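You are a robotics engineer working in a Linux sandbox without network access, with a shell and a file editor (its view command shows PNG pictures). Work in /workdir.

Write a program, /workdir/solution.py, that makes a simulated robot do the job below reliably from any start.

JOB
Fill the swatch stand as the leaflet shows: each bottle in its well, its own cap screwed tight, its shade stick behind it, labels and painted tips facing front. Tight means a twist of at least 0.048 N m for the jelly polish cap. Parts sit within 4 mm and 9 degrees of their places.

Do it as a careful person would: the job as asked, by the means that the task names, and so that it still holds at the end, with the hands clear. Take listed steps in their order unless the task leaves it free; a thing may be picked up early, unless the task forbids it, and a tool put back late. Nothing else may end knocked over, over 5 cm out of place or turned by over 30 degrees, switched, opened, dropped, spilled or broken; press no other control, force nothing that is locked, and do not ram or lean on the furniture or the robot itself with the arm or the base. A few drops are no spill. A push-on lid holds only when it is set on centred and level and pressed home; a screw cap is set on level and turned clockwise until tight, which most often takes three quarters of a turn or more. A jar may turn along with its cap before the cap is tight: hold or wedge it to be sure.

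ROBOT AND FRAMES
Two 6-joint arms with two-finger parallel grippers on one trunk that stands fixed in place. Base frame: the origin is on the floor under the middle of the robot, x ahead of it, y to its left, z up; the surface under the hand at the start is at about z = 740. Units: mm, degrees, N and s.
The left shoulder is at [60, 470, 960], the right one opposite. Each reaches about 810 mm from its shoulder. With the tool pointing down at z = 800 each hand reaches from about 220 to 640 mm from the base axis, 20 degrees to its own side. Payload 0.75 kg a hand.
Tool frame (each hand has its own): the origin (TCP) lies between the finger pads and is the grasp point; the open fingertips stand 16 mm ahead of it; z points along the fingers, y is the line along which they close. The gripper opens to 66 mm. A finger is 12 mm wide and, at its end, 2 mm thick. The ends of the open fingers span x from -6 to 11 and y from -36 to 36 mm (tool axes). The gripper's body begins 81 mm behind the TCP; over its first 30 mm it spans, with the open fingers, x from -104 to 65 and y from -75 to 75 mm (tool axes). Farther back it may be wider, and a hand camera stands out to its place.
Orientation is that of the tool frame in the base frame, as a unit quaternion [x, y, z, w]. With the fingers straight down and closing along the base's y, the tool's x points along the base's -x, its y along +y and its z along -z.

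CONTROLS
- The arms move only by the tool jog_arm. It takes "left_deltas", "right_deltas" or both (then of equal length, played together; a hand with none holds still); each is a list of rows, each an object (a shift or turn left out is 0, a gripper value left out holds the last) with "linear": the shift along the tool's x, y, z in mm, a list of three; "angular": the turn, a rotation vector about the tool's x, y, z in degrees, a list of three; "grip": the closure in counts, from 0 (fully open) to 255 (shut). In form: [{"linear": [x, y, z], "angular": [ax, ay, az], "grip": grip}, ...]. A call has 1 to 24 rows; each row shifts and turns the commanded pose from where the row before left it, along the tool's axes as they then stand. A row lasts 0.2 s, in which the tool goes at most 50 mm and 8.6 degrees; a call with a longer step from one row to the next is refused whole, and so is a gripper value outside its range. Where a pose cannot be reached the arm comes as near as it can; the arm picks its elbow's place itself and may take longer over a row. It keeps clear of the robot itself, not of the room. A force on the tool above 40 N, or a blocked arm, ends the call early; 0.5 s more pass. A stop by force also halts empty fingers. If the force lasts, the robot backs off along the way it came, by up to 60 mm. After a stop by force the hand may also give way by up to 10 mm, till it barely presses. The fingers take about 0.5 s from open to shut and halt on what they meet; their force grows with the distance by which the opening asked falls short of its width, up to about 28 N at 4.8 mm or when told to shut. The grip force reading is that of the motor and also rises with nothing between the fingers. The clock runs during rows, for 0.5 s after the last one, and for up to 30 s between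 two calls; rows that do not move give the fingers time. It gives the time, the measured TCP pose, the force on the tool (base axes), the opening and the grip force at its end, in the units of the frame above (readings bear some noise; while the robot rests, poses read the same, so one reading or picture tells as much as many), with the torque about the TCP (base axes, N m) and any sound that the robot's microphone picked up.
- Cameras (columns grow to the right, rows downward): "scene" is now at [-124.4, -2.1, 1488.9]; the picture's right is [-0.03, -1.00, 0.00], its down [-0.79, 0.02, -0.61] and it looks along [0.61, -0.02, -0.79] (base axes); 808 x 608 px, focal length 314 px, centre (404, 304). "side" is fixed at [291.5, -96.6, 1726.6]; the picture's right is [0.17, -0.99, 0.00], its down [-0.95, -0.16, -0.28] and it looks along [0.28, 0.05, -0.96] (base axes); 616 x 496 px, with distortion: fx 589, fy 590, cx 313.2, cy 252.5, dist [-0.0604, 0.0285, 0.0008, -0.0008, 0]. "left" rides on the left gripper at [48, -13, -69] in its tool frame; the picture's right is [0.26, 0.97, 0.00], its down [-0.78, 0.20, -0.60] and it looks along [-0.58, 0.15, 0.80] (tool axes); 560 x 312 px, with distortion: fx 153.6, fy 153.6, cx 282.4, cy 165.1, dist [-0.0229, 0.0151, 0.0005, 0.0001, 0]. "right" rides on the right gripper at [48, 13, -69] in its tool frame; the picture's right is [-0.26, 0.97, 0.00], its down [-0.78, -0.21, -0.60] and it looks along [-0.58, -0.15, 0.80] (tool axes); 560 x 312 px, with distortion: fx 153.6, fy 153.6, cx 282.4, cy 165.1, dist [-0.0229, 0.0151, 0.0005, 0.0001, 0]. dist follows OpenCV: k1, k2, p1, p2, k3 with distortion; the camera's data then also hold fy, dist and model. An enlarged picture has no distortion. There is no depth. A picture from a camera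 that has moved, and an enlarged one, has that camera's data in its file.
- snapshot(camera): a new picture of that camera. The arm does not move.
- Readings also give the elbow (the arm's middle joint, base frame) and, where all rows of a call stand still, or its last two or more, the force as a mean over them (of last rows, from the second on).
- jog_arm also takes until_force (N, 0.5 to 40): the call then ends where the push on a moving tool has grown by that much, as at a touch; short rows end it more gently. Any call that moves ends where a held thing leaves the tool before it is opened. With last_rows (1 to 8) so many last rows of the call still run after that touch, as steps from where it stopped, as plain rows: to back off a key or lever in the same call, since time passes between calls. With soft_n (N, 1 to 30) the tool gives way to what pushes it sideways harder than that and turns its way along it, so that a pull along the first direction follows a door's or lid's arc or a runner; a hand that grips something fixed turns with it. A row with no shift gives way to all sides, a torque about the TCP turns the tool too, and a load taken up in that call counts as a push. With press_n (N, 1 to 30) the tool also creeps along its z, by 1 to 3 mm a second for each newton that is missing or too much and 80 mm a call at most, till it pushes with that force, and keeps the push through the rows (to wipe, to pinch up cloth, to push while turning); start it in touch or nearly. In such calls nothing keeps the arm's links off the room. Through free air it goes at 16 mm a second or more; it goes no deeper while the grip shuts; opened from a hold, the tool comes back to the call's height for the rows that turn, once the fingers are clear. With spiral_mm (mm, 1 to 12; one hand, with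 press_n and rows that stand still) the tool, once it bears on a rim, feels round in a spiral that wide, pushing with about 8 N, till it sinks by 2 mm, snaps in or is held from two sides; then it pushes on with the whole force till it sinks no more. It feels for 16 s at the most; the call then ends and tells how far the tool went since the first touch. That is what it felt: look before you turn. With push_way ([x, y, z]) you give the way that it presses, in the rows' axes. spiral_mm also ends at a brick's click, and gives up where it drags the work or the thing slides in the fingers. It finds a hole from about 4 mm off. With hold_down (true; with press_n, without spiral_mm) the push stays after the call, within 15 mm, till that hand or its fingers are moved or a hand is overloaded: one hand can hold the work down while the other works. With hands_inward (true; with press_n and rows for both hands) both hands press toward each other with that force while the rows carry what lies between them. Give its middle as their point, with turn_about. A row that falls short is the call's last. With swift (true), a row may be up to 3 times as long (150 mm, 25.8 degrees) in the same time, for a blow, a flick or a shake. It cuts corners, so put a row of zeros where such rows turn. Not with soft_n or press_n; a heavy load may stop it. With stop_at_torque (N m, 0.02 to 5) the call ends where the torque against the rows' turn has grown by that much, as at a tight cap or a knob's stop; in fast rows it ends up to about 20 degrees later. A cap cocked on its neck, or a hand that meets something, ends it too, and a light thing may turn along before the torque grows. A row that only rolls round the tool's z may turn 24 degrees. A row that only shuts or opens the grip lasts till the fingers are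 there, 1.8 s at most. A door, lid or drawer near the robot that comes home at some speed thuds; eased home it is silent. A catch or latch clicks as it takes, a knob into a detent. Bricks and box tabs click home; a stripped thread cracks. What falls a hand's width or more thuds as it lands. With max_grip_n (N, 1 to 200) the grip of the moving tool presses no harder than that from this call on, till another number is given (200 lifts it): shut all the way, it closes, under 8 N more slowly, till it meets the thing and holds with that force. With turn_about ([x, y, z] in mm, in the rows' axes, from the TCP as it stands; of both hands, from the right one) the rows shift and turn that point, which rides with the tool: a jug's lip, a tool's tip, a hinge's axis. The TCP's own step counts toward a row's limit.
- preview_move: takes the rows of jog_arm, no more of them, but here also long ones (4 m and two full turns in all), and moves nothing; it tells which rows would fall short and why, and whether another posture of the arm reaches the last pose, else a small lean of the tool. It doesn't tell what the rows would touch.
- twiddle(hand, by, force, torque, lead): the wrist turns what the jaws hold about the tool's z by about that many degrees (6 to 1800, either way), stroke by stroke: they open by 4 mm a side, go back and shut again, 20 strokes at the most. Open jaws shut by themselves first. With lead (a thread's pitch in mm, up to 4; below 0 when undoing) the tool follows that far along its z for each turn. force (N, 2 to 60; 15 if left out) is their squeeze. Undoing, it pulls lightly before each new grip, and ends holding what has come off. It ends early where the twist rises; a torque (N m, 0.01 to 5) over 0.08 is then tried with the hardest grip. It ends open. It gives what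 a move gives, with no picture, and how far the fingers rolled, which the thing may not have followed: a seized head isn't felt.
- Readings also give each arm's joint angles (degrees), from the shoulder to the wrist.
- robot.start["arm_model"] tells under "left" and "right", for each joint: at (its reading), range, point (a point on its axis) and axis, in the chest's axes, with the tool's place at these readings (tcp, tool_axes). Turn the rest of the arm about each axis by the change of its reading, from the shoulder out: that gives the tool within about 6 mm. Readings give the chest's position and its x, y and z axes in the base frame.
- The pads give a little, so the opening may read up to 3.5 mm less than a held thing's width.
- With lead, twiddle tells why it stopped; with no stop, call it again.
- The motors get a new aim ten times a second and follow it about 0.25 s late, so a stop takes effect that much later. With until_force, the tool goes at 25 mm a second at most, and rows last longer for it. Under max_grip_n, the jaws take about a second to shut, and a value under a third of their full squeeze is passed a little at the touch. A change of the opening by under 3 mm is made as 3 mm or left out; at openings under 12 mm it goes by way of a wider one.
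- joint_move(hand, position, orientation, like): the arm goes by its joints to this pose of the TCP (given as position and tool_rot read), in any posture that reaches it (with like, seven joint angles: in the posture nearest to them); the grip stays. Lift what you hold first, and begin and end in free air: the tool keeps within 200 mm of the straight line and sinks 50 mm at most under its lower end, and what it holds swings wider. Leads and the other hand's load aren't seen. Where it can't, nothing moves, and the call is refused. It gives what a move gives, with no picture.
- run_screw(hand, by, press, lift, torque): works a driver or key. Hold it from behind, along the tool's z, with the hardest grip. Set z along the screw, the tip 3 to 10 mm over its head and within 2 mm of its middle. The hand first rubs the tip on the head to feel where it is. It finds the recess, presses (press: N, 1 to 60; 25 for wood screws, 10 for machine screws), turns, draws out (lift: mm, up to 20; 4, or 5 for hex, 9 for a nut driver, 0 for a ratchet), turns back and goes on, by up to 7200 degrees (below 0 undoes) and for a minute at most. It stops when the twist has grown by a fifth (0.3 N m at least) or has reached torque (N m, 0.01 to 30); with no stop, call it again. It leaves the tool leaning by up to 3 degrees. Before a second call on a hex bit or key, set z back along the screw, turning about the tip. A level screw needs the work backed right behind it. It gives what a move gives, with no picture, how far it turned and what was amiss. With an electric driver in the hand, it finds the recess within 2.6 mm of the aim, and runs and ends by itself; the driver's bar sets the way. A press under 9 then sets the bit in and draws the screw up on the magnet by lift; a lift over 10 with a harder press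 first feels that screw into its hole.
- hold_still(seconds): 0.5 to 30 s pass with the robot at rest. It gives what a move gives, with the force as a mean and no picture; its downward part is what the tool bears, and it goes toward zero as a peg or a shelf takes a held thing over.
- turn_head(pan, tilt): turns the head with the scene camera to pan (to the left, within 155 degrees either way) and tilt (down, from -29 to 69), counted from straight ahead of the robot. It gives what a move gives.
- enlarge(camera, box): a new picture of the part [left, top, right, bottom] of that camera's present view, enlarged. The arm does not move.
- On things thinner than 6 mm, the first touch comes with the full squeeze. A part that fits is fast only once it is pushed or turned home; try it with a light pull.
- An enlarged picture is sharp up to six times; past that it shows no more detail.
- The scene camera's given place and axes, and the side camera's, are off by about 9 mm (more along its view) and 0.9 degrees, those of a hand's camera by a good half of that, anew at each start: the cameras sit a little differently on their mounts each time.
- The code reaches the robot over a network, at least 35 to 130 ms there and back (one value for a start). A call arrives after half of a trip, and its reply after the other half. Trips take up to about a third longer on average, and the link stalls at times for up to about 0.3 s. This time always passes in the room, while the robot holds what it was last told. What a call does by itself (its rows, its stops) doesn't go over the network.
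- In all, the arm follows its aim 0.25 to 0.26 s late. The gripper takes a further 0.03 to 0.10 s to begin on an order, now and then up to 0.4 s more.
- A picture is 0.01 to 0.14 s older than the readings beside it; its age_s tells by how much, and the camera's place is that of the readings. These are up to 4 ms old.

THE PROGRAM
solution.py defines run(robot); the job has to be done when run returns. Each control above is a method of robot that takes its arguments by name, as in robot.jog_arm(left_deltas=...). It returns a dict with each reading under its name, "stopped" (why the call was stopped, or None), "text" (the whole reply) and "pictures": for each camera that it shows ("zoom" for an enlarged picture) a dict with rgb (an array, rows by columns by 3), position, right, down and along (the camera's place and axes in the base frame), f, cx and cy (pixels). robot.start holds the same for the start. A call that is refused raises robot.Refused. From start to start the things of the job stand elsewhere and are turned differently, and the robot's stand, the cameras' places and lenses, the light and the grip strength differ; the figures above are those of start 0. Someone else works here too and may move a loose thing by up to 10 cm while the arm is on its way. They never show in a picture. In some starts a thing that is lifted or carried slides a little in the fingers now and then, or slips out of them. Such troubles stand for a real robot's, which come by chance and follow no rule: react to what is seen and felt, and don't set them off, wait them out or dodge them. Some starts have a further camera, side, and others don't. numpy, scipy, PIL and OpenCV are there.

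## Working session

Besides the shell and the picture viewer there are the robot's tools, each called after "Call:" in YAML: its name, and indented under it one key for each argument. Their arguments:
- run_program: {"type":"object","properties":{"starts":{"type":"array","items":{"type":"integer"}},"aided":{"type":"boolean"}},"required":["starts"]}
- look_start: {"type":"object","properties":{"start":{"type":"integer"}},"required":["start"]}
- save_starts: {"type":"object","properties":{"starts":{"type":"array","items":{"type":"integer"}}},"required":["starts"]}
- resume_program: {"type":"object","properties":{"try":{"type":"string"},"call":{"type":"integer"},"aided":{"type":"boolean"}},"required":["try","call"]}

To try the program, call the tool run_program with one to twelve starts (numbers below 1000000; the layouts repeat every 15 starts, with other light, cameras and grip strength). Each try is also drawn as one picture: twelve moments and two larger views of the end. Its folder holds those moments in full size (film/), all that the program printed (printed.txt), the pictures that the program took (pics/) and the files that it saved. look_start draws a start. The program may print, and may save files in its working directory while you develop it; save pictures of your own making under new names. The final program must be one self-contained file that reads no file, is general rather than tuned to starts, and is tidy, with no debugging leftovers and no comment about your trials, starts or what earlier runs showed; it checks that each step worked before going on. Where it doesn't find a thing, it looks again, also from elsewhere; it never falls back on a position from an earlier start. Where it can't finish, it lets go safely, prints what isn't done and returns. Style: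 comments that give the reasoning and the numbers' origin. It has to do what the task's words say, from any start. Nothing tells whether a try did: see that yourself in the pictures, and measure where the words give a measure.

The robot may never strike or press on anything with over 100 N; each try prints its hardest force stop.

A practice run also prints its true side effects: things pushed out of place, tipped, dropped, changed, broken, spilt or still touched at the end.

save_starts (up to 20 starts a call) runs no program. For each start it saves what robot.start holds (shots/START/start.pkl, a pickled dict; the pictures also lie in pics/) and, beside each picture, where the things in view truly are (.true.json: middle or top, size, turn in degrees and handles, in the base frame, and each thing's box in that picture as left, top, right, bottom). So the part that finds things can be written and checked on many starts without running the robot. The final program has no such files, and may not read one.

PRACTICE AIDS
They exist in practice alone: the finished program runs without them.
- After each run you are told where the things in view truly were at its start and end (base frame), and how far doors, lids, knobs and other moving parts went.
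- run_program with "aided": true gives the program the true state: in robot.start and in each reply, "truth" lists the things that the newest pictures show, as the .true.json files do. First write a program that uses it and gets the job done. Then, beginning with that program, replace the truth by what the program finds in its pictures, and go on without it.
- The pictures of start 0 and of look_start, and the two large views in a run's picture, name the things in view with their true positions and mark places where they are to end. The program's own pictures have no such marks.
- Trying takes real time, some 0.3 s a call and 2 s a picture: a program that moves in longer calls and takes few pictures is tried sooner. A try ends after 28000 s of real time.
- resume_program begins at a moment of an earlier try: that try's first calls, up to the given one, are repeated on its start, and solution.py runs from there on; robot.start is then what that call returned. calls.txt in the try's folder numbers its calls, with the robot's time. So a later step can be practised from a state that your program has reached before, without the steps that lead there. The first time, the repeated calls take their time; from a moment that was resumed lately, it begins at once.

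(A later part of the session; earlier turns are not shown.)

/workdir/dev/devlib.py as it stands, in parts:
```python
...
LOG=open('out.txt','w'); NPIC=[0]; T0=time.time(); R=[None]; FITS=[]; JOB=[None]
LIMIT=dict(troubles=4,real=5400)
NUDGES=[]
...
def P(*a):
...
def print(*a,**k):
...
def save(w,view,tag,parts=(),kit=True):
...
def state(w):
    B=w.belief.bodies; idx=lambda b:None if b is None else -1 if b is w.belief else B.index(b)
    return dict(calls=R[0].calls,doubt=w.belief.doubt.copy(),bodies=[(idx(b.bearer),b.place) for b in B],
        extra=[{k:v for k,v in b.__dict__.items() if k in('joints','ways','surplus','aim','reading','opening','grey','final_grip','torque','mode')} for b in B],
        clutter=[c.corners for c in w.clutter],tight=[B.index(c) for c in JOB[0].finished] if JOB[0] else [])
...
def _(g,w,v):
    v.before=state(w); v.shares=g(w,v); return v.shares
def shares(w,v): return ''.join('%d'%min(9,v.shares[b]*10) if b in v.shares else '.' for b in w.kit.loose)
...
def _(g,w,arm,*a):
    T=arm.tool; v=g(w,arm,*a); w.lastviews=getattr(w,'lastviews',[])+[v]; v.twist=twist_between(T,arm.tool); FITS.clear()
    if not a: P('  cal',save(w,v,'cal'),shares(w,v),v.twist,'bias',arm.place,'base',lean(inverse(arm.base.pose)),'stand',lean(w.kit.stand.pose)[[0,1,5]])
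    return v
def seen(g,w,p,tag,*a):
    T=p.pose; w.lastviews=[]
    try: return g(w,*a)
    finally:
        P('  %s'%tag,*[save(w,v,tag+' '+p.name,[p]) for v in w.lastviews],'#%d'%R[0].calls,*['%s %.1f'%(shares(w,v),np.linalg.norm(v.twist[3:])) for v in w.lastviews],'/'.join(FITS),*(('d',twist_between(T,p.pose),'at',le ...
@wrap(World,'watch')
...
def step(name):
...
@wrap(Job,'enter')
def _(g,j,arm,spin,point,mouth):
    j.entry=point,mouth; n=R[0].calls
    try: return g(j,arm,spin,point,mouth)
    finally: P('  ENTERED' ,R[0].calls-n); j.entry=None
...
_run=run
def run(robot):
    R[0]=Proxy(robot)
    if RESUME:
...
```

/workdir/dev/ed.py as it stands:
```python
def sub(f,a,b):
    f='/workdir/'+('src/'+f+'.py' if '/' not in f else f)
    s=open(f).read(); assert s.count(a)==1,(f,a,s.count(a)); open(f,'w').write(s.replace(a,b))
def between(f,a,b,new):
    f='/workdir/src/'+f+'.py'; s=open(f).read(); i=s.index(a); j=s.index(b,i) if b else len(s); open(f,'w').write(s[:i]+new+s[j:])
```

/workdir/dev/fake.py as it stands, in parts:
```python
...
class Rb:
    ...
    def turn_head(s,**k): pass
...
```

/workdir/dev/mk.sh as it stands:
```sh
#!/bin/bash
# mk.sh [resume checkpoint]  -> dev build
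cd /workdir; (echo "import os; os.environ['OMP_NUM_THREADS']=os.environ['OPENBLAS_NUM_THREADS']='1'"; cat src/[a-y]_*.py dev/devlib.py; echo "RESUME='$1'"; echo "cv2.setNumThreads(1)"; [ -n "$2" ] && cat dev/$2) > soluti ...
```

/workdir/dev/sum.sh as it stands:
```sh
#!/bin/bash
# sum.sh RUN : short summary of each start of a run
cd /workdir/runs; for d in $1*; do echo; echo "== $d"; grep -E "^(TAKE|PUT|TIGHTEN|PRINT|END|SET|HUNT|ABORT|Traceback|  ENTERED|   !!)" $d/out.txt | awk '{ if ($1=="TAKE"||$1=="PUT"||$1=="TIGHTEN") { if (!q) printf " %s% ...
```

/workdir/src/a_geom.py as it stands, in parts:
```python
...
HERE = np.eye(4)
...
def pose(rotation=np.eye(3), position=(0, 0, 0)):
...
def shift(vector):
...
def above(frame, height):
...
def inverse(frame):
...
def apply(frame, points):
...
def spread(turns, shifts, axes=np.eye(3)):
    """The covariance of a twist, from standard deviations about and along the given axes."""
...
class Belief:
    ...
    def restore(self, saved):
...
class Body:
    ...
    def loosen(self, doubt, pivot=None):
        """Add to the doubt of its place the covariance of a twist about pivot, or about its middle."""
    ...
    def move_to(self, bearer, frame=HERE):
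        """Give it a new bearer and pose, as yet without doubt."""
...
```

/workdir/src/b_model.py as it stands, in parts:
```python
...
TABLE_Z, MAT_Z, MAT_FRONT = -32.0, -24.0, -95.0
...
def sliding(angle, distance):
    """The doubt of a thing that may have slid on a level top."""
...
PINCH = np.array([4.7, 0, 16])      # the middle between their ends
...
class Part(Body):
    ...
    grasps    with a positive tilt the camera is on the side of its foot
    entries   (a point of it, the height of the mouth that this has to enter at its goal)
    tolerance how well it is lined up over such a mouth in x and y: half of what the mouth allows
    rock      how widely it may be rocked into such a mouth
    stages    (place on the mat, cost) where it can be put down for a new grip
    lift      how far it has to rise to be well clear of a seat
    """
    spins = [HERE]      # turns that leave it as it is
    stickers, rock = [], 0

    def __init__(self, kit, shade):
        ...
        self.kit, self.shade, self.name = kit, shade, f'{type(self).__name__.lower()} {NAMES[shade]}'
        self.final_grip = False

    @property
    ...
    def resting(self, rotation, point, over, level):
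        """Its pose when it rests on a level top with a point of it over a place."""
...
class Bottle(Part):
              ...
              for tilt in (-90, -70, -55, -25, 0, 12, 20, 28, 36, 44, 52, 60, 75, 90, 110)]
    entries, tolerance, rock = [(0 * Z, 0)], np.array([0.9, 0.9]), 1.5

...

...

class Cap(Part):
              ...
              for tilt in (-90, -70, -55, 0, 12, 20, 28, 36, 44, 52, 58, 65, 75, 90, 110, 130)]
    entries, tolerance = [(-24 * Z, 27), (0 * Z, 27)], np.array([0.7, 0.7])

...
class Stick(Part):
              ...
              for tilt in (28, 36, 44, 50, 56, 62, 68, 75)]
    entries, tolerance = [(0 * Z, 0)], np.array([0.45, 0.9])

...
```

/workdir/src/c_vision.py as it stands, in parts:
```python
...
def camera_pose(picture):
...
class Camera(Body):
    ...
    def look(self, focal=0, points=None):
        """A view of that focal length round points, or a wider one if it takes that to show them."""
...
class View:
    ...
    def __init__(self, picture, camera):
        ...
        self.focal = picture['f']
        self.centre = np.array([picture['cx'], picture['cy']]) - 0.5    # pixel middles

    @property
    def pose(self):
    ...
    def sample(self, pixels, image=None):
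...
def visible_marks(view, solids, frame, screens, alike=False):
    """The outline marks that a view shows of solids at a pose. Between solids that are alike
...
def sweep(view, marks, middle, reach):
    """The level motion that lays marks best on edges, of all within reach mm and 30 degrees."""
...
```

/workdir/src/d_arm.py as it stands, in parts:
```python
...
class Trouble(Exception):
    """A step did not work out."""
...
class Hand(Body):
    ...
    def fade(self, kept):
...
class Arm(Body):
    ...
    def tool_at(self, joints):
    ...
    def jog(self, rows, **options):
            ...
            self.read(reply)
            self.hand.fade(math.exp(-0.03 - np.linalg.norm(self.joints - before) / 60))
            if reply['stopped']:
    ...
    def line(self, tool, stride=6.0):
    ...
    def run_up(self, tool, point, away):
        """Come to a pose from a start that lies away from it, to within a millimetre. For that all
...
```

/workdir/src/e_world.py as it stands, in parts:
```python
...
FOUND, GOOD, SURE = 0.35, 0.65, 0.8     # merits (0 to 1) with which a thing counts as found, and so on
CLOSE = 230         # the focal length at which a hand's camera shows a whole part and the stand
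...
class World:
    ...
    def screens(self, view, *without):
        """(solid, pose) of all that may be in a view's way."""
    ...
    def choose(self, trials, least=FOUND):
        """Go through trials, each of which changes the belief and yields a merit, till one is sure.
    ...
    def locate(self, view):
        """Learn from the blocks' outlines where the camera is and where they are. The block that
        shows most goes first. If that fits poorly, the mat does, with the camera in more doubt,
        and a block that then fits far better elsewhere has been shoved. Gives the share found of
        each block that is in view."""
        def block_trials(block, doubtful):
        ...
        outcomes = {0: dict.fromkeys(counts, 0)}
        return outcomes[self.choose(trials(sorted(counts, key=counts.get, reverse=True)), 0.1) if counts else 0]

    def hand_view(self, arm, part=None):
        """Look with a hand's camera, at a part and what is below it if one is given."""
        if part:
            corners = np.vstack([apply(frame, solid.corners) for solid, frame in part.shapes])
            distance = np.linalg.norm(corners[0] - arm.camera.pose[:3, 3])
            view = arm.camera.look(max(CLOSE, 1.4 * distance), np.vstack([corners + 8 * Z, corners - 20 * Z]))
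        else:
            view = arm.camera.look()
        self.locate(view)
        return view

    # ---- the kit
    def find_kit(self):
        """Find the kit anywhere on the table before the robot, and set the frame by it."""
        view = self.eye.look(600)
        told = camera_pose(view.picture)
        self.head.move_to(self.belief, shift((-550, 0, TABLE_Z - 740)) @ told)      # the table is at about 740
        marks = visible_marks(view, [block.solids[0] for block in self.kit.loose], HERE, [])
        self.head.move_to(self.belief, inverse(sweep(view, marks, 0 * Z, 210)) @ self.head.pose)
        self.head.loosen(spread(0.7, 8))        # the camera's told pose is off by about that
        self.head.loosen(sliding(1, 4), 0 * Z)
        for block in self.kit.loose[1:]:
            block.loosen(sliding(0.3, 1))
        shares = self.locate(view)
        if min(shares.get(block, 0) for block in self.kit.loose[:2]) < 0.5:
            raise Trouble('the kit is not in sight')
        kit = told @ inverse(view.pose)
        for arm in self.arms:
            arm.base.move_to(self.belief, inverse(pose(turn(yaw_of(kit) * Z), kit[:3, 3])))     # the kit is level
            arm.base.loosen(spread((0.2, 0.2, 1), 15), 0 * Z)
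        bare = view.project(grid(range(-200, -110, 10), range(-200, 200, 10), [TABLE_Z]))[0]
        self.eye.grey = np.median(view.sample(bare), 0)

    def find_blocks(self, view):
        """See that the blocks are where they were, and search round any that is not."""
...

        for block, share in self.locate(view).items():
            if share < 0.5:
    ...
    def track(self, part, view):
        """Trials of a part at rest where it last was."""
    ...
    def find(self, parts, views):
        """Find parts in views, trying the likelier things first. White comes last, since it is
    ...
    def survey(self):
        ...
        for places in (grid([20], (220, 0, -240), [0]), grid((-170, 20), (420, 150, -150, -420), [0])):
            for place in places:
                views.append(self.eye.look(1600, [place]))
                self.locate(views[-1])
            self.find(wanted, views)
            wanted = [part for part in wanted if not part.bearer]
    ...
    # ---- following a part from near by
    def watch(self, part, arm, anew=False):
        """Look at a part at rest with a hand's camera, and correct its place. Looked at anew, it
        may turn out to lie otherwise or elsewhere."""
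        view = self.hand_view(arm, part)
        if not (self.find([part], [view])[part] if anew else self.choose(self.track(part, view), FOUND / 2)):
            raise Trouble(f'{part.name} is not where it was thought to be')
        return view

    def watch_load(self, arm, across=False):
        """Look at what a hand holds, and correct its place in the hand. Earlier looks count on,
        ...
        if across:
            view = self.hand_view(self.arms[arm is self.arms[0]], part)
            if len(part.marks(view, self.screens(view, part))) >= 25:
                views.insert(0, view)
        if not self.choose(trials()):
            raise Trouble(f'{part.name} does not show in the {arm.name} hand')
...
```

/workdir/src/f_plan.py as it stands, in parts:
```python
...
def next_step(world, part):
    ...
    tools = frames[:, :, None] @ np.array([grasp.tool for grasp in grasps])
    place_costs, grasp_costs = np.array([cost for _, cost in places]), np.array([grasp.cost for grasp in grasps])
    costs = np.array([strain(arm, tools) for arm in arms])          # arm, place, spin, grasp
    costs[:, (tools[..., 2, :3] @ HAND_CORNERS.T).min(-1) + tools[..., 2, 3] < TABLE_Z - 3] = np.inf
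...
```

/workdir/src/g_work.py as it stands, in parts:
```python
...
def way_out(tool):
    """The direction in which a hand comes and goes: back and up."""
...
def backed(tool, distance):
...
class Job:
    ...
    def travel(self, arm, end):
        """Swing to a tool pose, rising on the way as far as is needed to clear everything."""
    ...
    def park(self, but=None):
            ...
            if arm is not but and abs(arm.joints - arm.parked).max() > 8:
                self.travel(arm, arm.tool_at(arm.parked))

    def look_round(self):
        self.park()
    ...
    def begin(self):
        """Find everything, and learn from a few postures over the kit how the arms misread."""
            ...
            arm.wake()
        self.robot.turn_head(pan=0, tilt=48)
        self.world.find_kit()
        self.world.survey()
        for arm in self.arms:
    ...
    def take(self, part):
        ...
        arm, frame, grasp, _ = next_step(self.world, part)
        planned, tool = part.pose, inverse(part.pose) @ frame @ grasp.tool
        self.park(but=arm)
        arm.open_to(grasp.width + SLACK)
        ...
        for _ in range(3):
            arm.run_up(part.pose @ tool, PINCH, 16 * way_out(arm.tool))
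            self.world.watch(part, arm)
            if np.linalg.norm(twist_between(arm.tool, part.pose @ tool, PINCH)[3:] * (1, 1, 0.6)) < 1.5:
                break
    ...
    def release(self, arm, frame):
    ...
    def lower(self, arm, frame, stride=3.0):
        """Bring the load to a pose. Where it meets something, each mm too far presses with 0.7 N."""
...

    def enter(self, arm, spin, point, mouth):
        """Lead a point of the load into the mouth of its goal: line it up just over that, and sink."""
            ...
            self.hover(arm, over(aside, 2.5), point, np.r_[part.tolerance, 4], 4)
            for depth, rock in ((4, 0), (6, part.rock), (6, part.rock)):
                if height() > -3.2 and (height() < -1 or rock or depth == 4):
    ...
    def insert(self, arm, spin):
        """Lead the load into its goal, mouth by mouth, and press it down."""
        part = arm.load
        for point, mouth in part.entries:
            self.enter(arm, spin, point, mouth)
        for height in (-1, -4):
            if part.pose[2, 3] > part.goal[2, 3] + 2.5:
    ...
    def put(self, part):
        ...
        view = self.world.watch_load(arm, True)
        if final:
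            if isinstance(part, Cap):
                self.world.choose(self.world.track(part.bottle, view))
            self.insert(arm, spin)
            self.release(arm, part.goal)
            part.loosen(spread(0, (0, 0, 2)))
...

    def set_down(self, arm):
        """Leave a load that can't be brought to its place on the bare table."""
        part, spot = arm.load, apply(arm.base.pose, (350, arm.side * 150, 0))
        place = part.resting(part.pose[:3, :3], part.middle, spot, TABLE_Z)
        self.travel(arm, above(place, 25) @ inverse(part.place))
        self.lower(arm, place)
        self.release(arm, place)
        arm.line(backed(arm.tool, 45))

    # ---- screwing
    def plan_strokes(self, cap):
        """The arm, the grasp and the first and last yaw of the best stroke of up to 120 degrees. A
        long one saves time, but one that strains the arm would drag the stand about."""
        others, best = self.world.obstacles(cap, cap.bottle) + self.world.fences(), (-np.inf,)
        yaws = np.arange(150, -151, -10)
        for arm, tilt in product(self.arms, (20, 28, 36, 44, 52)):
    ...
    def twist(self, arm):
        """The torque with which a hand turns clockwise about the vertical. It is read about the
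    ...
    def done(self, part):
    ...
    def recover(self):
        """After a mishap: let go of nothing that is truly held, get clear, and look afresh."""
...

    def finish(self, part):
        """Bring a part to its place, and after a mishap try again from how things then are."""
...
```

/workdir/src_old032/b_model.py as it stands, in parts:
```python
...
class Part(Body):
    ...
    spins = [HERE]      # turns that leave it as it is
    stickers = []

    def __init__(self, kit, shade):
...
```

```bash
cd /workdir/dev && cat > /tmp/e.py <<'E'
from ed import *
# --- locate stores its shares on the view
sub('e_world','''        and a block that then fits far better elsewhere has been shoved. Gives the share found of
        each block that is in view."""''','''        and a block that then fits far better elsewhere has been shoved."""''')
sub('e_world','''        return outcomes[self.choose(trials(sorted(counts, key=counts.get, reverse=True)), 0.1) if counts else 0]
''','''        view.shares = outcomes[self.choose(trials(sorted(counts, key=counts.get, reverse=True)), 0.1) if counts else 0]
        return view
''')
sub('e_world','''        if part:
            corners = np.vstack([apply(frame, solid.corners) for solid, frame in part.shapes])
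            distance = np.linalg.norm(corners[0] - arm.camera.pose[:3, 3])
            view = arm.camera.look(max(CLOSE, 1.4 * distance), np.vstack([corners + 8 * Z, corners - 20 * Z]))
        else:
            view = arm.camera.look()
        self.locate(view)
        return view
''','''        if not part:
            return self.locate(arm.camera.look())
        corners = np.vstack([apply(frame, solid.corners) for solid, frame in part.shapes])
        distance = np.linalg.norm(corners[0] - arm.camera.pose[:3, 3])
        return self.locate(arm.camera.look(max(CLOSE, 1.4 * distance), np.vstack([corners + 8 * Z, corners - 20 * Z])))
''')
sub('c_vision','''        self.centre = np.array([picture['cx'], picture['cy']]) - 0.5    # pixel middles
''','''        self.centre = np.array([picture['cx'], picture['cy']]) - 0.5    # pixel middles
        self.shares = {}        # for each block in view, the share of its outline that was found
''')
between('e_world','    def find_kit(self):','        kit = told @ inverse(view.pose)','''    def find_kit(self):
        """Find the kit anywhere on the table before the robot, and set the frame by it. Tells
        whether it was found."""
        def trials():
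            self.head.move_to(self.belief, shift((-550, 0, TABLE_Z - 740)) @ told)      # the table is at about 740
            marks = visible_marks(view, [block.solids[0] for block in self.kit.loose], HERE, [])
            self.head.move_to(self.belief, inverse(sweep(view, marks, 0 * Z, 210)) @ self.head.pose)
            self.head.loosen(spread(0.7, 8))        # the camera's told pose is off by about that
            self.head.loosen(sliding(1, 4), 0 * Z)
            for block in self.kit.loose[1:]:
                block.loosen(sliding(0.3, 1))
            self.locate(view)
            yield min(view.shares.get(block, 0) for block in self.kit.loose[:2])

        view = self.eye.look(600)
        told = camera_pose(view.picture)
        if not self.choose(trials(), 0.5):
            return False
''')
sub('e_world','''        self.eye.grey = np.median(view.sample(bare), 0)
''','''        self.eye.grey = np.median(view.sample(bare), 0)
        return True
''')
sub('e_world',"for block, share in self.locate(view).items():","for block, share in self.locate(view).shares.items():")
sub('e_world','''            for place in places:
                views.append(self.eye.look(1600, [place]))
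                self.locate(views[-1])
''','''            views += [self.locate(self.eye.look(1600, [place])) for place in places]
''')
between('e_world','    def watch(self, part, arm, anew=False):','    def watch_load','''    def watch(self, part, arm, anew=False):
        """Look at a part at rest with a hand's camera, and correct its place. Looked at anew, it
        may turn out to lie otherwise or elsewhere."""
        view = self.hand_view(arm, part)
        if not (self.find([part], [view])[part] if anew else self.choose(self.track(part, view), FOUND / 2)):
            raise Trouble(f'{part.name} is not where it was thought to be')
        return view

''')
sub('e_world','''            view = self.hand_view(self.arms[arm is self.arms[0]], part)
            if len(part.marks(view, self.screens(view, part))) >= 25:
                views.insert(0, view)
''','''            before, view = self.belief.save(), self.hand_view(self.arms[arm is self.arms[0]], part)
            if view.shares.get(self.kit.stand) and len(part.marks(view, self.screens(view, part))) >= 25:
                views.insert(0, view)
            else:
                self.belief.restore(before)
''')
# --- parking
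sub('g_work','''                self.travel(arm, arm.tool_at(arm.parked))
''','''                self.travel(arm, arm.tool_at(arm.parked))
                arm.hand.loosen(spread(2, 5))       # so far from the working postures it misreads otherwise
''')
sub('d_arm',"            self.hand.fade(math.exp(-0.03 - np.linalg.norm(self.joints - before) / 60))","            way = np.linalg.norm(self.joints - before) / 60\n            self.hand.fade(math.exp(-0.03 - way - way ** 2))")
sub('g_work','''        self.robot.turn_head(pan=0, tilt=48)
        self.world.find_kit()
''','''        for pan, tilt in ((0, 48), (8, 54), (-8, 42), (25, 48), (-25, 48)):
            self.robot.turn_head(pan=pan, tilt=tilt)
            if self.world.find_kit():
                break
        else:
            raise Trouble('the kit is not in sight')
''')
# --- take
sub('g_work','''            arm.run_up(part.pose @ tool, PINCH, 16 * way_out(arm.tool))
            self.world.watch(part, arm)
''','''            arm.run_up(part.pose @ tool, PINCH, 16 * way_out(arm.tool))
            self.world.choose(self.world.track(part, self.world.hand_view(arm, part)))     # the fingers may shade it
''')
sub('g_work','''        planned, tool = part.pose, inverse(part.pose) @ frame @ grasp.tool
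''','''        planned, tool, part.last_grasp = part.pose, inverse(part.pose) @ frame @ grasp.tool, grasp
''')
sub('b_model',"        self.final_grip = False\n","        self.last_grasp, self.failed_grasps, self.final_grip = None, [], False\n")
sub('f_plan','''    place_costs, grasp_costs = np.array([cost for _, cost in places]), np.array([grasp.cost for grasp in grasps])
''','''    place_costs = np.array([cost for _, cost in places])
    grasp_costs = np.array([grasp.cost + 1.5 * sum(grasp is failed for failed in part.failed_grasps) for grasp in grasps])
''')
# --- rocking per mouth
sub('b_model','''    entries   (a point of it, the height of the mouth that this has to enter at its goal)
    tolerance how well it is lined up over such a mouth in x and y: half of what the mouth allows
    rock      how widely it may be rocked into such a mouth
''','''    entries   (a point of it, the height of the mouth that this has to enter at its goal, how
              widely it may be rocked there without swinging in the fingers)
    tolerance how well it is lined up over such a mouth in x and y: half of what the mouth allows
''')
sub('b_model',"    stickers, rock = [], 0\n","    stickers = []\n")
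sub('b_model',"    entries, tolerance, rock = [(0 * Z, 0)], np.array([0.9, 0.9]), 1.5","    entries, tolerance = [(0 * Z, 0, 1.5)], np.array([0.9, 0.9])")
sub('b_model',"[(-24 * Z, 27), (0 * Z, 27)]","[(-24 * Z, 27, 0), (0 * Z, 27, 1.3)]")
sub('b_model',"entries, tolerance = [(0 * Z, 0)], np.array([0.45, 0.9])","entries, tolerance = [(0 * Z, 0, 0)], np.array([0.45, 0.9])")
sub('g_work',"def enter(self, arm, spin, point, mouth):","def enter(self, arm, spin, point, mouth, rocking):")
sub('g_work',"((4, 0), (6, part.rock), (6, part.rock))","((4, 0), (6, rocking), (6, rocking))")
sub('g_work','''        for point, mouth in part.entries:
            self.enter(arm, spin, point, mouth)
''','''        for entry in part.entries:
            self.enter(arm, spin, *entry)
''')
sub('g_work','''        if final:
            if isinstance(part, Cap):
''','''        if final:
            if not view.shares.get(self.kit.stand):
                raise Trouble('the stand is not where it was thought to be')
            if isinstance(part, Cap):
''')
between('g_work','    def finish(self, part):','def run(robot):','''    def attempt(self, step, *arguments):
        """Do a step, and tell whether it worked; if not, recover from it."""
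        for recovering in range(4):
            try:
                self.recover() if recovering else step(*arguments)
                return not recovering
            except Trouble as trouble:
                print(f'Trying again, since {trouble}.')
        raise Trouble('the arms do not get clear')

    def finish(self, part):
        """Bring a part to its place, and after a mishap try again from how things then are."""
        mishaps = 0
        for _ in range(24):
            if self.done(part) or mishaps > 4 or isinstance(part, Cap) and not self.done(part.bottle):
                break
            if not self.attempt(self.advance, part):
                mishaps += 1
                part.failed_grasps.append(part.last_grasp)      # the grip may be to blame
                part.final_grip &= mishaps % 2 == 1
        self.empty_hands()

    def work(self):
        """Bottles, then caps, then sticks; what fails is tried again after the rest."""
        self.begin()
        for _ in range(3):
            for part in self.world.parts:
                self.finish(part)
            self.attempt(self.look_round)
            if all(map(self.done, self.world.parts)):
                break


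''')
between('g_work','    def set_down(self, arm):','    # ---- screwing','''    def set_down(self, arm):
        """Leave a load that can't be brought to its place on the bare table."""
        part, spot = arm.load, apply(arm.base.pose, (350, arm.side * 150, 0))
        place = part.resting(part.pose[:3, :3], part.middle, spot, TABLE_Z)
        self.travel(arm, above(place, 25) @ inverse(part.place))
        self.lower(arm, place)
        self.release(arm, place)
        arm.line(backed(arm.tool, 45))

    def empty_hands(self):
        for arm in self.arms:
            if arm.load:
                self.attempt(self.set_down, arm)

''')
sub('dev/devlib.py',"""    v.before=state(w); v.shares=g(w,v); return v.shares""","""    v.before=state(w); return g(w,v)""")
sub('dev/devlib.py',"""def _(g,j,arm,spin,point,mouth):
    j.entry=point,mouth; n=R[0].calls
    try: return g(j,arm,spin,point,mouth)""","""def _(g,j,arm,spin,point,mouth,rock):
    j.entry=point,mouth; n=R[0].calls
    try: return g(j,arm,spin,point,mouth,rock)""")
sub('dev/devlib.py',"LIMIT=dict(troubles=4,real=5400)","LIMIT=dict(troubles=8,real=7500)")
sub('dev/devlib.py',"'final_grip','torque'","'final_grip','failed_grasps','torque'")
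sub('dev/devlib.py',"""    if not a: P('  cal'""","""    if a and not getattr(w,'inwatch',0): P('  glance',save(w,v,'glance',a),shares(w,v),'%.1f'%np.linalg.norm(v.twist[3:]))
    if not a: P('  cal'""")
sub('dev/devlib.py',"""    T=p.pose; w.lastviews=[]
    try: return g(w,*a)
    finally:
""","""    T=p.pose; w.lastviews=[]; w.inwatch=1
    try: return g(w,*a)
    finally:
        w.inwatch=0
""")
sub('dev/devlib.py',"'final_grip','failed_grasps','torque'","'final_grip','torque'")
E
PYTHONPATH=. python /tmp/e.py; cd ..; dev/mk.sh; cat dev/fake.py | head -60; ls dev/made*
```

```text
# kinematic dry run with faked vision: catches crashes and bad ways
from p1 import *
import traceback
k=int(sys.argv[1]); st=pickle.load(open('made%d.pkl'%k,'rb'))
class Rb:
    Refused=KeyError
    def __init__(s):
        s.start=pickle.load(open('../shots/0/start.pkl','rb')); s.r=dict(s.start); s.t=0; s.n=0
        s.T={h:pose(Rotation.from_quat(s.r[h+'_tool_rot']).as_matrix(),s.r[h+'_position']) for h in('left','right')}
    def jog_arm(s,**k):
        for h in s.T:
            for row in k.get(h+'_deltas',[]):
                s.T[h]=s.T[h]@pose(turn(row.get('angular',[0,0,0])),row.get('linear',[0,0,0])); s.t+=.2
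                if 'grip' in row: s.r[h+'_gripper_width']=66*(1-row['grip']/255) if row['grip']<255 else s.r[h+'_gripper_width']-13.5; s.t+=1
            s.r[h+'_position']=s.T[h][:3,3]; s.r[h+'_tool_rot']=Rotation.from_matrix(s.T[h][:3,:3]).as_quat(); s.r[h+'_wrist_torque']=[0,0,.1]; s.r[h+'_joint angles']=np.insert(joints_of(1 if h=='left' else -1,s.T[h]),2,0)
        s.t+=.6; s.n+=1; s.r['stopped']=None; return dict(s.r)
    def hold_still(s,seconds): return s.jog_arm()
    def turn_head(s,**k): pass
    def joint_move(s,hand,position,**k): s.T[hand]=hand_pose(position); return s.jog_arm()
rb=Rb(); Arm.SAG=Arm.FRICTION=Arm.WEIGHT=np.zeros(6)
def fk(w):
    put_state(w,st)
    for a in w.arms: a.base.move_to(w.belief,shift(-origin(k))); a.read(rb.r)
def pic(*a): rb.t+=2
World.find_kit=fk; World.survey=pic; World.calibrate_camera=lambda *a:True; World.hand_view=World.watch=World.watch_load=pic; World.track=lambda *a:iter(())
for n in('take','put','tighten'):
    def f(j,p,g=getattr(Job,n),n=n,**k):
        t=time.time(); c=rb.t; g(j,p,**k); print(n[:2]+p.name[0]+str(p.shade+1),'%.0f/%.0f'%(time.time()-t,rb.t-c),end='; ')
    setattr(Job,n,f)
sw=Arm.swing
def swing(a,*st):
    L=sys._getframe(1).f_locals
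    if 'best' in L and L['best'][0]>1.5: print('\nSHORT %.1f'%L['best'][0],a.name,a.tool[:3,3].round(),a.tool_at(st[-1])[:3,3].round())
    sw(a,*st)
Arm.swing=swing
ps=Job.plan_strokes
def f(j,c): r=ps(j,c); print('[',r[0].name,'%.0f'%(math.acos(-r[1][2,2])/RAD),*r[2:],end=']'); return r
Job.plan_strokes=f
run(rb); print(rb.t,rb.n)
dev/made.pkl
dev/made100.pkl
dev/made101.pkl
dev/made102.pkl
dev/made103.pkl
dev/made104.pkl
dev/made105.pkl
dev/made106.pkl
dev/made109.pkl
dev/made110.pkl
dev/made111.pkl
dev/made112.pkl
dev/made113.pkl
```

```bash
cd /workdir/dev && sed -i 's/^def pic(\*a): rb.t+=2/class V:\n    class shares:\n        get=lambda *a:1\ndef pic(*a): rb.t+=2; return V/; s/a.read(rb.r)$/a.read(rb.r)\n    return True/' fake.py && time python fake.py 100 2>&1 | tail -8
```

```text
Trying again, since there is no way to bring stick 04 Blush to its place.
Trying again, since there is no way to bring stick 05 Dusk to its place.
Trying again, since there is no way to bring stick 05 Dusk to its place.
Trying again, since there is no way to bring stick 05 Dusk to its place.
Trying again, since there is no way to bring stick 05 Dusk to its place.
Trying again, since there is no way to bring stick 05 Dusk to its place.
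Not done: bottle 01 Snow, bottle 02 Coral, bottle 03 Ice, bottle 04 Blush, bottle 05 Dusk, bottle 06 Reef, cap 01 Snow, cap 02 Coral, cap 03 Ice, cap 04 Blush, cap 05 Dusk, cap 06 Reef, stick 02 Coral, stick 04 Blush, stick 05 Dusk
7380.9999999968395 1748
real	1m8.614s
user	1m8.091s
sys	0m0.147s
```

```bash
cd /workdir/dev && python fake.py 100 2>&1 | head -12 | cut -c1-300; cat p1.py | head -30
```

```text
SHORT 4.3 left [ 28. 374. -31.] [-40.  70. 110.]

SHORT 3.5 right [ -42. -299.   26.] [-40. -70. 110.]

SHORT 2.1 right [ -33. -320.  -27.] [ -60. -130.  100.]
tab1 0/89; Trying again, since there is no way to bring bottle 01 Snow to its place.
Trying again, since there is no way to bring bottle 01 Snow to its place.
Trying again, since there is no way to bring bottle 01 Snow to its place.
Trying again, since there is no way to bring bottle 01 Snow to its place.
Trying again, since there is no way to bring bottle 01 Snow to its place.

from lib import *
def made(k):
    w=World(Rb0); put_state(w,pickle.load(open('made%d.pkl'%k,'rb')))
    for a in w.arms: a.base.move_to(w.belief,shift(-origin(k)))
    return w
KS=[100,101,102,103,104,105,106,109,110,111,112,113]
if __name__=='__main__':
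  for k in KS if len(sys.argv)<2 else map(int,sys.argv[1:]):
    w=made(k); out=[]; t0=time.time()
    for p in w.parts:
        s=p.name[0]+p.name.split()[1][1]+':'
        try:
          for leg in range(4):
            arm,T,g,fin=next_step(w,p); tool=T@g[0]
            p.move_to(arm.hand,arm.tool@inverse(g[0])); p.final_grip=g[3]; arm.hand.opening=g[1]
            _,Q,g2,fin=next_step(w,p); p.lay(p.goal if fin else Q); tool2=Q@g2[0]
            tilt=lambda t:math.acos(-t[2,2])/RAD
            s+=' %s%.0f(%.0f,%.0f)'%(arm.name[0].upper(),tilt(tool),arm.joints_for(tool)[2],arm.joints_for(tool2)[2])
            if fin: break
            s+='@%.0f,%.0f'%(*Q[:2,3],)
        except Trouble as e: s+=" FAIL"+("h" if not p.at_rest else ""); p.lay(p.goal)
        out.append(s)
    print(k,k%15,'%.0fs'%(time.time()-t0),' | '.join(out))
```

```bash
cd /workdir/dev && sed -i 's/def joint_move(s,hand,position,\*\*k): s.T\[hand\]=hand_pose(position)/def joint_move(s,hand,position,orientation,**k): s.T[hand]=pose(Rotation.from_quat(orientation).as_matrix(),position)/' fake.py && time python fake.py 100 2>&1 | tail -12 | cut -c1-900
```

```text
tab1 0/28; pub1 0/26; tab2 0/23; pub2 0/25; tab2 1/32; pub2 0/27; tab3 0/22; pub3 0/25; tab3 0/39; pub3 0/26; tab4 0/42; pub4 0/26; tab4 0/37; pub4 0/26; tab5 1/37; pub5 0/30; tab5 0/29; pub5 0/31; tab6 0/38; pub6 0/25; tab6 0/37; pub6 0/26; tac1 0/32; puc1 0/41; [ left 36 20 -100]tic1 0/84; tac2 0/27; puc2 0/40; [ right 44 90 10]tic2 0/75; tac3 0/28; puc3 1/41; [ right 36 90 0]tic3 1/83; tac4 0/27; puc4 0/40; [ right 36 100 -20]tic4 0/72; tac5 0/28; puc5 0/37; [ right 28 100 -20]tic5 0/67; tac6 0/27; puc6 0/35; [ right 20 90 -30]tic6 0/67; tas1 0/26; pus1 1/33; tas1 0/33; 
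SHORT 1.9 left [-117.    7.   12.] [ 38. 115.  98.]
pus1 1/37; tas2 0/22; pus2 0/28; tas3 1/41; pus3 0/31; tas4 1/40; pus4 1/33; tas4 0/31; pus4 1/37; tas5 1/38; pus5 1/33; tas5 0/32; pus5 1/37; tas6 0/24; pus6 0/26; The stand is filled and the caps are tight.
2176.800000000091 618
real	0m25.217s
user	0m25.267s
sys	0m0.135s
```

Call:
run_program:
  starts: [1005,1006,1007,1008]

```text
start 1005: the program ran to its end; ended at 2384 s after 1243 calls; force stops 0; side effects: none; picture: runs/036_start1005/film.png
truly, at the start (base frame, mm): jelly polish bottle middle [523.0, 187.0, 768.0], turned -90.0 degrees; shade stick middle [616.0, -243.0, 800.0], turned -90.0 degrees; jelly polish bottle middle [473.0, 142.0, 768.0], turned -90.0 degrees; shade stick middle [616.0, 190.0, 800.0], turned -90.0 degrees; jelly polish bottle middle [523.0, 232.0, 768.0], turned -90.0 degrees; shade stick middle [616.0, -329.0, 800.0], turned -90.0 degrees; jelly polish bottle middle [487.0, 225.0, 768.0], turned -157.0 degrees; shade stick middle [616.0, 233.0, 800.0], turned -90.0 degrees; jelly polish bottle middle [523.0, 142.0, 768.0], turned -90.0 degrees; shade stick middle [616.0, 147.0, 800.0], turned -90.0 degrees; jelly polish bottle middle [473.0, 187.0, 768.0], turned -90.0 degrees; shade stick middle [616.0, -286.0, 800.0], turned -90.0 degrees; jelly polish cap middle [473.0, -328.0, 782.0], turned -90.0 degrees; jelly polish cap middle [523.0, -283.0, 782.0], turned -90.0 degrees; jelly polish cap middle [473.0, -238.0, 782.0], turned -90.0 degrees; jelly polish cap middle [523.0, -328.0, 782.0], turned -90.0 degrees
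truly, at the end (base frame, mm): jelly polish bottle middle [536.0, 67.0, 779.0], turned -90.0 degrees; shade stick middle [577.0, 67.0, 804.0], turned -90.0 degrees; jelly polish bottle middle [535.0, 22.0, 779.0], turned -90.0 degrees; shade stick middle [576.0, 21.0, 804.0], turned -90.0 degrees; jelly polish bottle middle [535.0, -25.0, 779.0], turned -91.0 degrees; shade stick middle [581.0, -25.0, 804.0], turned -90.0 degrees; jelly polish bottle middle [535.0, -71.0, 779.0], turned -90.0 degrees; shade stick middle [576.0, -71.0, 804.0], turned -90.0 degrees; jelly polish bottle middle [535.0, -117.0, 779.0], turned -91.0 degrees; shade stick middle [575.0, -117.0, 804.0], turned -90.0 degrees; jelly polish bottle middle [534.0, -163.0, 779.0], turned -91.0 degrees; shade stick middle [575.0, -163.0, 804.0], turned -90.0 degrees; jelly polish cap middle [536.0, 67.0, 794.0], turned 165.0 degrees; jelly polish cap middle [535.0, 22.0, 794.0], turned 42.0 degrees; jelly polish cap middle [535.0, -25.0, 794.0], turned 43.0 degrees; jelly polish cap middle [535.0, -71.0, 794.0], turned 75.0 degrees
The stand is filled and the caps are tight.

start 1006: the program ran to its end; ended at 2436 s after 1256 calls; force stops 0; side effects: none; picture: runs/036_start1006/film.png
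truly, at the start (base frame, mm): jelly polish bottle middle [523.0, 187.0, 768.0], turned -90.0 degrees; shade stick middle [616.0, -243.0, 800.0], turned -90.0 degrees; jelly polish bottle middle [473.0, 142.0, 768.0], turned -90.0 degrees; shade stick middle [616.0, 190.0, 800.0], turned -90.0 degrees; jelly polish bottle middle [543.0, 229.0, 768.0], turned -20.0 degrees; shade stick middle [616.0, -329.0, 800.0], turned -90.0 degrees; jelly polish bottle middle [473.0, 232.0, 768.0], turned -90.0 degrees; shade stick middle [616.0, 233.0, 800.0], turned -90.0 degrees; jelly polish bottle middle [523.0, 142.0, 768.0], turned -90.0 degrees; shade stick middle [616.0, 147.0, 800.0], turned -90.0 degrees; jelly polish bottle middle [473.0, 187.0, 768.0], turned -90.0 degrees; shade stick middle [616.0, -286.0, 800.0], turned -90.0 degrees; jelly polish cap middle [473.0, -328.0, 782.0], turned -90.0 degrees; jelly polish cap middle [523.0, -283.0, 782.0], turned -90.0 degrees; jelly polish cap middle [473.0, -238.0, 782.0], turned -90.0 degrees; jelly polish cap middle [523.0, -328.0, 782.0], turned -90.0 degrees
truly, at the end (base frame, mm): jelly polish bottle middle [534.0, 67.0, 779.0], turned -88.0 degrees; shade stick middle [578.0, 66.0, 804.0], turned -91.0 degrees; jelly polish bottle middle [533.0, 21.0, 779.0], turned -91.0 degrees; shade stick middle [579.0, 21.0, 804.0], turned -90.0 degrees; jelly polish bottle middle [533.0, -25.0, 779.0], turned -90.0 degrees; shade stick middle [577.0, -25.0, 804.0], turned -89.0 degrees; jelly polish bottle middle [534.0, -71.0, 779.0], turned -90.0 degrees; shade stick middle [579.0, -71.0, 804.0], turned -90.0 degrees; jelly polish bottle middle [534.0, -117.0, 779.0], turned -91.0 degrees; shade stick middle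 [578.0, -117.0, 804.0], turned -90.0 degrees; jelly polish bottle middle [533.0, -163.0, 779.0], turned -90.0 degrees; shade stick middle [578.0, -163.0, 804.0], turned -90.0 degrees; jelly polish cap middle [534.0, 67.0, 795.0], turned -93.0 degrees; jelly polish cap middle [533.0, 21.0, 794.0], turned 44.0 degrees; jelly polish cap middle [533.0, -25.0, 794.0], turned 44.0 degrees; jelly polish cap middle [534.0, -71.0, 794.0], turned 90.0 degrees
The stand is filled and the caps are tight.

start 1007: the program ran to its end; ended at 2391 s after 1205 calls; force stops 0; side effects: none; picture: runs/036_start1007/film.png
truly, at the start (base frame, mm): jelly polish bottle middle [523.0, 187.0, 768.0], turned -90.0 degrees; shade stick middle [616.0, -243.0, 800.0], turned -90.0 degrees; jelly polish bottle middle [473.0, 142.0, 768.0], turned -90.0 degrees; shade stick middle [616.0, 190.0, 800.0], turned -90.0 degrees; jelly polish bottle middle [523.0, 232.0, 768.0], turned -90.0 degrees; shade stick middle [616.0, -329.0, 800.0], turned -90.0 degrees; jelly polish bottle middle [473.0, 232.0, 768.0], turned -90.0 degrees; shade stick middle [616.0, 233.0, 800.0], turned -90.0 degrees; jelly polish bottle middle [523.0, 142.0, 768.0], turned -90.0 degrees; shade stick middle [616.0, 147.0, 800.0], turned -90.0 degrees; jelly polish bottle middle [473.0, 187.0, 768.0], turned -90.0 degrees; shade stick middle [616.0, -286.0, 800.0], turned -90.0 degrees; jelly polish cap middle [473.0, -328.0, 782.0], turned -90.0 degrees; jelly polish cap middle [523.0, -283.0, 782.0], turned -90.0 degrees; jelly polish cap middle [473.0, -238.0, 782.0], turned -90.0 degrees; jelly polish cap middle [523.0, -328.0, 782.0], turned -90.0 degrees
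truly, at the end (base frame, mm): jelly polish bottle middle [535.0, 66.0, 779.0], turned -91.0 degrees; shade stick middle [581.0, 66.0, 804.0], turned -90.0 degrees; jelly polish bottle middle [534.0, 21.0, 779.0], turned -90.0 degrees; shade stick middle [576.0, 20.0, 804.0], turned -91.0 degrees; jelly polish bottle middle [534.0, -26.0, 779.0], turned -91.0 degrees; shade stick middle [580.0, -26.0, 804.0], turned -90.0 degrees; jelly polish bottle middle [534.0, -72.0, 779.0], turned -91.0 degrees; shade stick middle [576.0, -71.0, 804.0], turned -90.0 degrees; jelly polish bottle middle [533.0, -118.0, 779.0], turned -90.0 degrees; shade stick middle [578.0, -117.0, 804.0], turned -90.0 degrees; jelly polish bottle middle [533.0, -163.0, 779.0], turned -91.0 degrees; shade stick middle [579.0, -164.0, 804.0], turned -91.0 degrees; jelly polish cap middle [535.0, 66.0, 794.0], turned 73.0 degrees; jelly polish cap middle [534.0, 21.0, 794.0], turned 47.0 degrees; jelly polish cap middle [534.0, -26.0, 794.0], turned 29.0 degrees; jelly polish cap middle [534.0, -72.0, 794.0], turned 74.0 degrees
The stand is filled and the caps are tight.

start 1008: the program ran to its end; ended at 2470 s after 1277 calls; force stops 0; side effects: none; picture: runs/036_start1008/film.png
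truly, at the start (base frame, mm): jelly polish bottle middle [573.0, 187.0, 768.0], turned -90.0 degrees; shade stick middle [666.0, -243.0, 800.0], turned -90.0 degrees; jelly polish bottle middle [523.0, 142.0, 768.0], turned -90.0 degrees; shade stick middle [666.0, 190.0, 800.0], turned -90.0 degrees; jelly polish bottle middle [573.0, 232.0, 768.0], turned -90.0 degrees; shade stick middle [666.0, -329.0, 800.0], turned -90.0 degrees; jelly polish bottle middle [523.0, 232.0, 768.0], turned -90.0 degrees; shade stick middle [666.0, 233.0, 800.0], turned -90.0 degrees; jelly polish bottle middle [573.0, 142.0, 768.0], turned -90.0 degrees; shade stick middle [666.0, 147.0, 800.0], turned -90.0 degrees; jelly polish bottle middle [523.0, 187.0, 768.0], turned -90.0 degrees; shade stick middle [666.0, -286.0, 800.0], turned -90.0 degrees; jelly polish cap middle [523.0, -328.0, 782.0], turned -90.0 degrees; jelly polish cap middle [573.0, -283.0, 782.0], turned -90.0 degrees; jelly polish cap middle [523.0, -238.0, 782.0], turned -90.0 degrees; jelly polish cap middle [573.0, -328.0, 782.0], turned -90.0 degrees
truly, at the end (base frame, mm): jelly polish bottle middle [583.0, 67.0, 779.0], turned -90.0 degrees; shade stick middle [624.0, 67.0, 804.0], turned -90.0 degrees; jelly polish bottle middle [583.0, 22.0, 779.0], turned -90.0 degrees; shade stick middle [626.0, 20.0, 804.0], turned -90.0 degrees; jelly polish bottle middle [582.0, -25.0, 779.0], turned -91.0 degrees; shade stick middle [627.0, -25.0, 804.0], turned -90.0 degrees; jelly polish bottle middle [582.0, -72.0, 779.0], turned -90.0 degrees; shade stick middle [625.0, -71.0, 804.0], turned -90.0 degrees; jelly polish bottle middle [581.0, -118.0, 779.0], turned -91.0 degrees; shade stick middle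 [625.0, -117.0, 804.0], turned -90.0 degrees; jelly polish bottle middle [581.0, -163.0, 779.0], turned -92.0 degrees; shade stick middle [626.0, -164.0, 804.0], turned -91.0 degrees; jelly polish cap middle [583.0, 67.0, 794.0], turned 56.0 degrees; jelly polish cap middle [583.0, 22.0, 794.0], turned 149.0 degrees; jelly polish cap middle [582.0, -25.0, 794.0], turned 44.0 degrees; jelly polish cap middle [582.0, -72.0, 794.0], turned 59.0 degrees
The stand is filled and the caps are tight.
```

```bash
cd /workdir && dev/sum.sh 036 && grep -h "twist" runs/036_start1006/out.txt | awk '{printf "%s ",$2}'; echo; ls runs/036_start1005/film
```

```text
== 036_start1005
 TAb1 PUb1(8) TAb2 PUb2(8) TAb3 PUb3 TAb3 PUb3(9) TAb4 TAb4 PUb4 TAb4 PUb4(8) TAb5 PUb5 TAb5 PUb5(11) TAb6 PUb6 TAb6 PUb6(9) TAc1 PUc1(10)(9) TIc1 TAc2 PUc2(15)(8) TIc2 TAc3 PUc3(9)(8) TIc3 TAc4 PUc4(10)(7) TIc4 TAc5 PUc5(9)(8) TIc5 TAc6 PUc6(9)(8) TIc6 TAs1 PUs1 TAs1 PUs1(9) TAs2 PUs2(8) TAs3 PUs3(7) TAs4 PUs4 TAs4 PUs4(9) TAs5 PUs5 TAs5 PUs5(19) TAs6 PUs6(10)
PRINT The stand is filled and the caps are tight.

END #1243 clock 2382 real 4015 cpu 200 pics 378

== 036_start1006
 TAb1 PUb1(9) TAb2 PUb2(9) TAb3 PUb3 TAb3 PUb3(17) TAb4 PUb4 TAb4 PUb4(9) TAb5 PUb5 TAb5 PUb5(9) TAb6 PUb6 TAb6 PUb6(9) TAc1 PUc1(11)(9) TIc1 TAc2 PUc2(8)(8) TIc2 TAc3 PUc3(7)(10) TIc3 TAc4 PUc4(7)(9) TIc4 TAc5 PUc5(9)(8) TIc5 TAc6 PUc6(8)(8) TIc6 TAs1 PUs1 TAs1 PUs1(18) TAs2 PUs2(10) TAs3 PUs3(8) TAs4
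PRINT Trying again, since the fingers shut to 0 mm on stick 04 Blush, not to 10.
 TAs4 PUs4 TAs4 PUs4(10) TAs5 PUs5 TAs5 PUs5(10) TAs6 PUs6(9)
PRINT The stand is filled and the caps are tight.

END #1256 clock 2434 real 4115 cpu 204 pics 389

== 036_start1007
 TAb1 PUb1(9) TAb2 PUb2(9) TAb3 PUb3 TAb3 PUb3(8) TAb4 PUb4 TAb4 PUb4(8) TAb5 PUb5 TAb5 PUb5(7) TAb6 PUb6 TAb6 PUb6(9) TAc1 PUc1(9)(8) TIc1 TAc2 PUc2(10)(8) TIc2 TAc3 PUc3(9)(7) TIc3 TAc4 PUc4(9)(9) TIc4 TAc5 PUc5(10)(8) TIc5 TAc6 PUc6(8)(8) TIc6 TAs1 PUs1 TAs1 PUs1(10) TAs2 PUs2(7) TAs3 PUs3(10) TAs4 PUs4 TAs4 PUs4(10) TAs5 PUs5 TAs5 PUs5(8) TAs6 PUs6(11)
PRINT The stand is filled and the caps are tight.

END #1205 clock 2390 real 4053 cpu 213 pics 374

== 036_start1008
 TAb1 PUb1(8) TAb2 PUb2(8) TAb3 PUb3 TAb3 PUb3(7) TAb4 PUb4 TAb4 PUb4(8) TAb5 PUb5 TAb5 PUb5(8) TAb6 PUb6 TAb6 PUb6(15) TAc1 PUc1(8)(9) TIc1 TAc2 PUc2(9)(8) TIc2 TAc3 PUc3(8)(10) TIc3 TAc4 PUc4(10)(10) TIc4 TAc5 PUc5(8)(7) TIc5 TAc6 PUc6(7)(7) TIc6 TAs1 PUs1 TAs1 PUs1(10) TAs2 PUs2(8) TAs3 PUs3(9) TAs4 PUs4 TAs4 PUs4(10) TAs5 PUs5 TAs5 PUs5(9) TAs6 PUs6(7)
PRINT The stand is filled and the caps are tight.

END #1277 clock 2469 real 4203 cpu 200 pics 388
0.149 0.122 -0.003 0.064 0.056 -0.013 0.035 0.064 0.122 0.133 0.021 0.014 0.015 0.011 0.034 0.061 0.103 0.097 0.030 0.059 -0.023 0.094 0.126 0.006 0.032 0.060 0.070 0.161 0.111 0.056 0.057 0.018 0.106 0.096 
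00_0s.png
01_66s.png
02_130s.png
03_207s.png
04_330s.png
05_516s.png
06_839s.png
07_1036s.png
08_1278s.png
09_1582s.png
10_1951s.png
11_2384s.png
```

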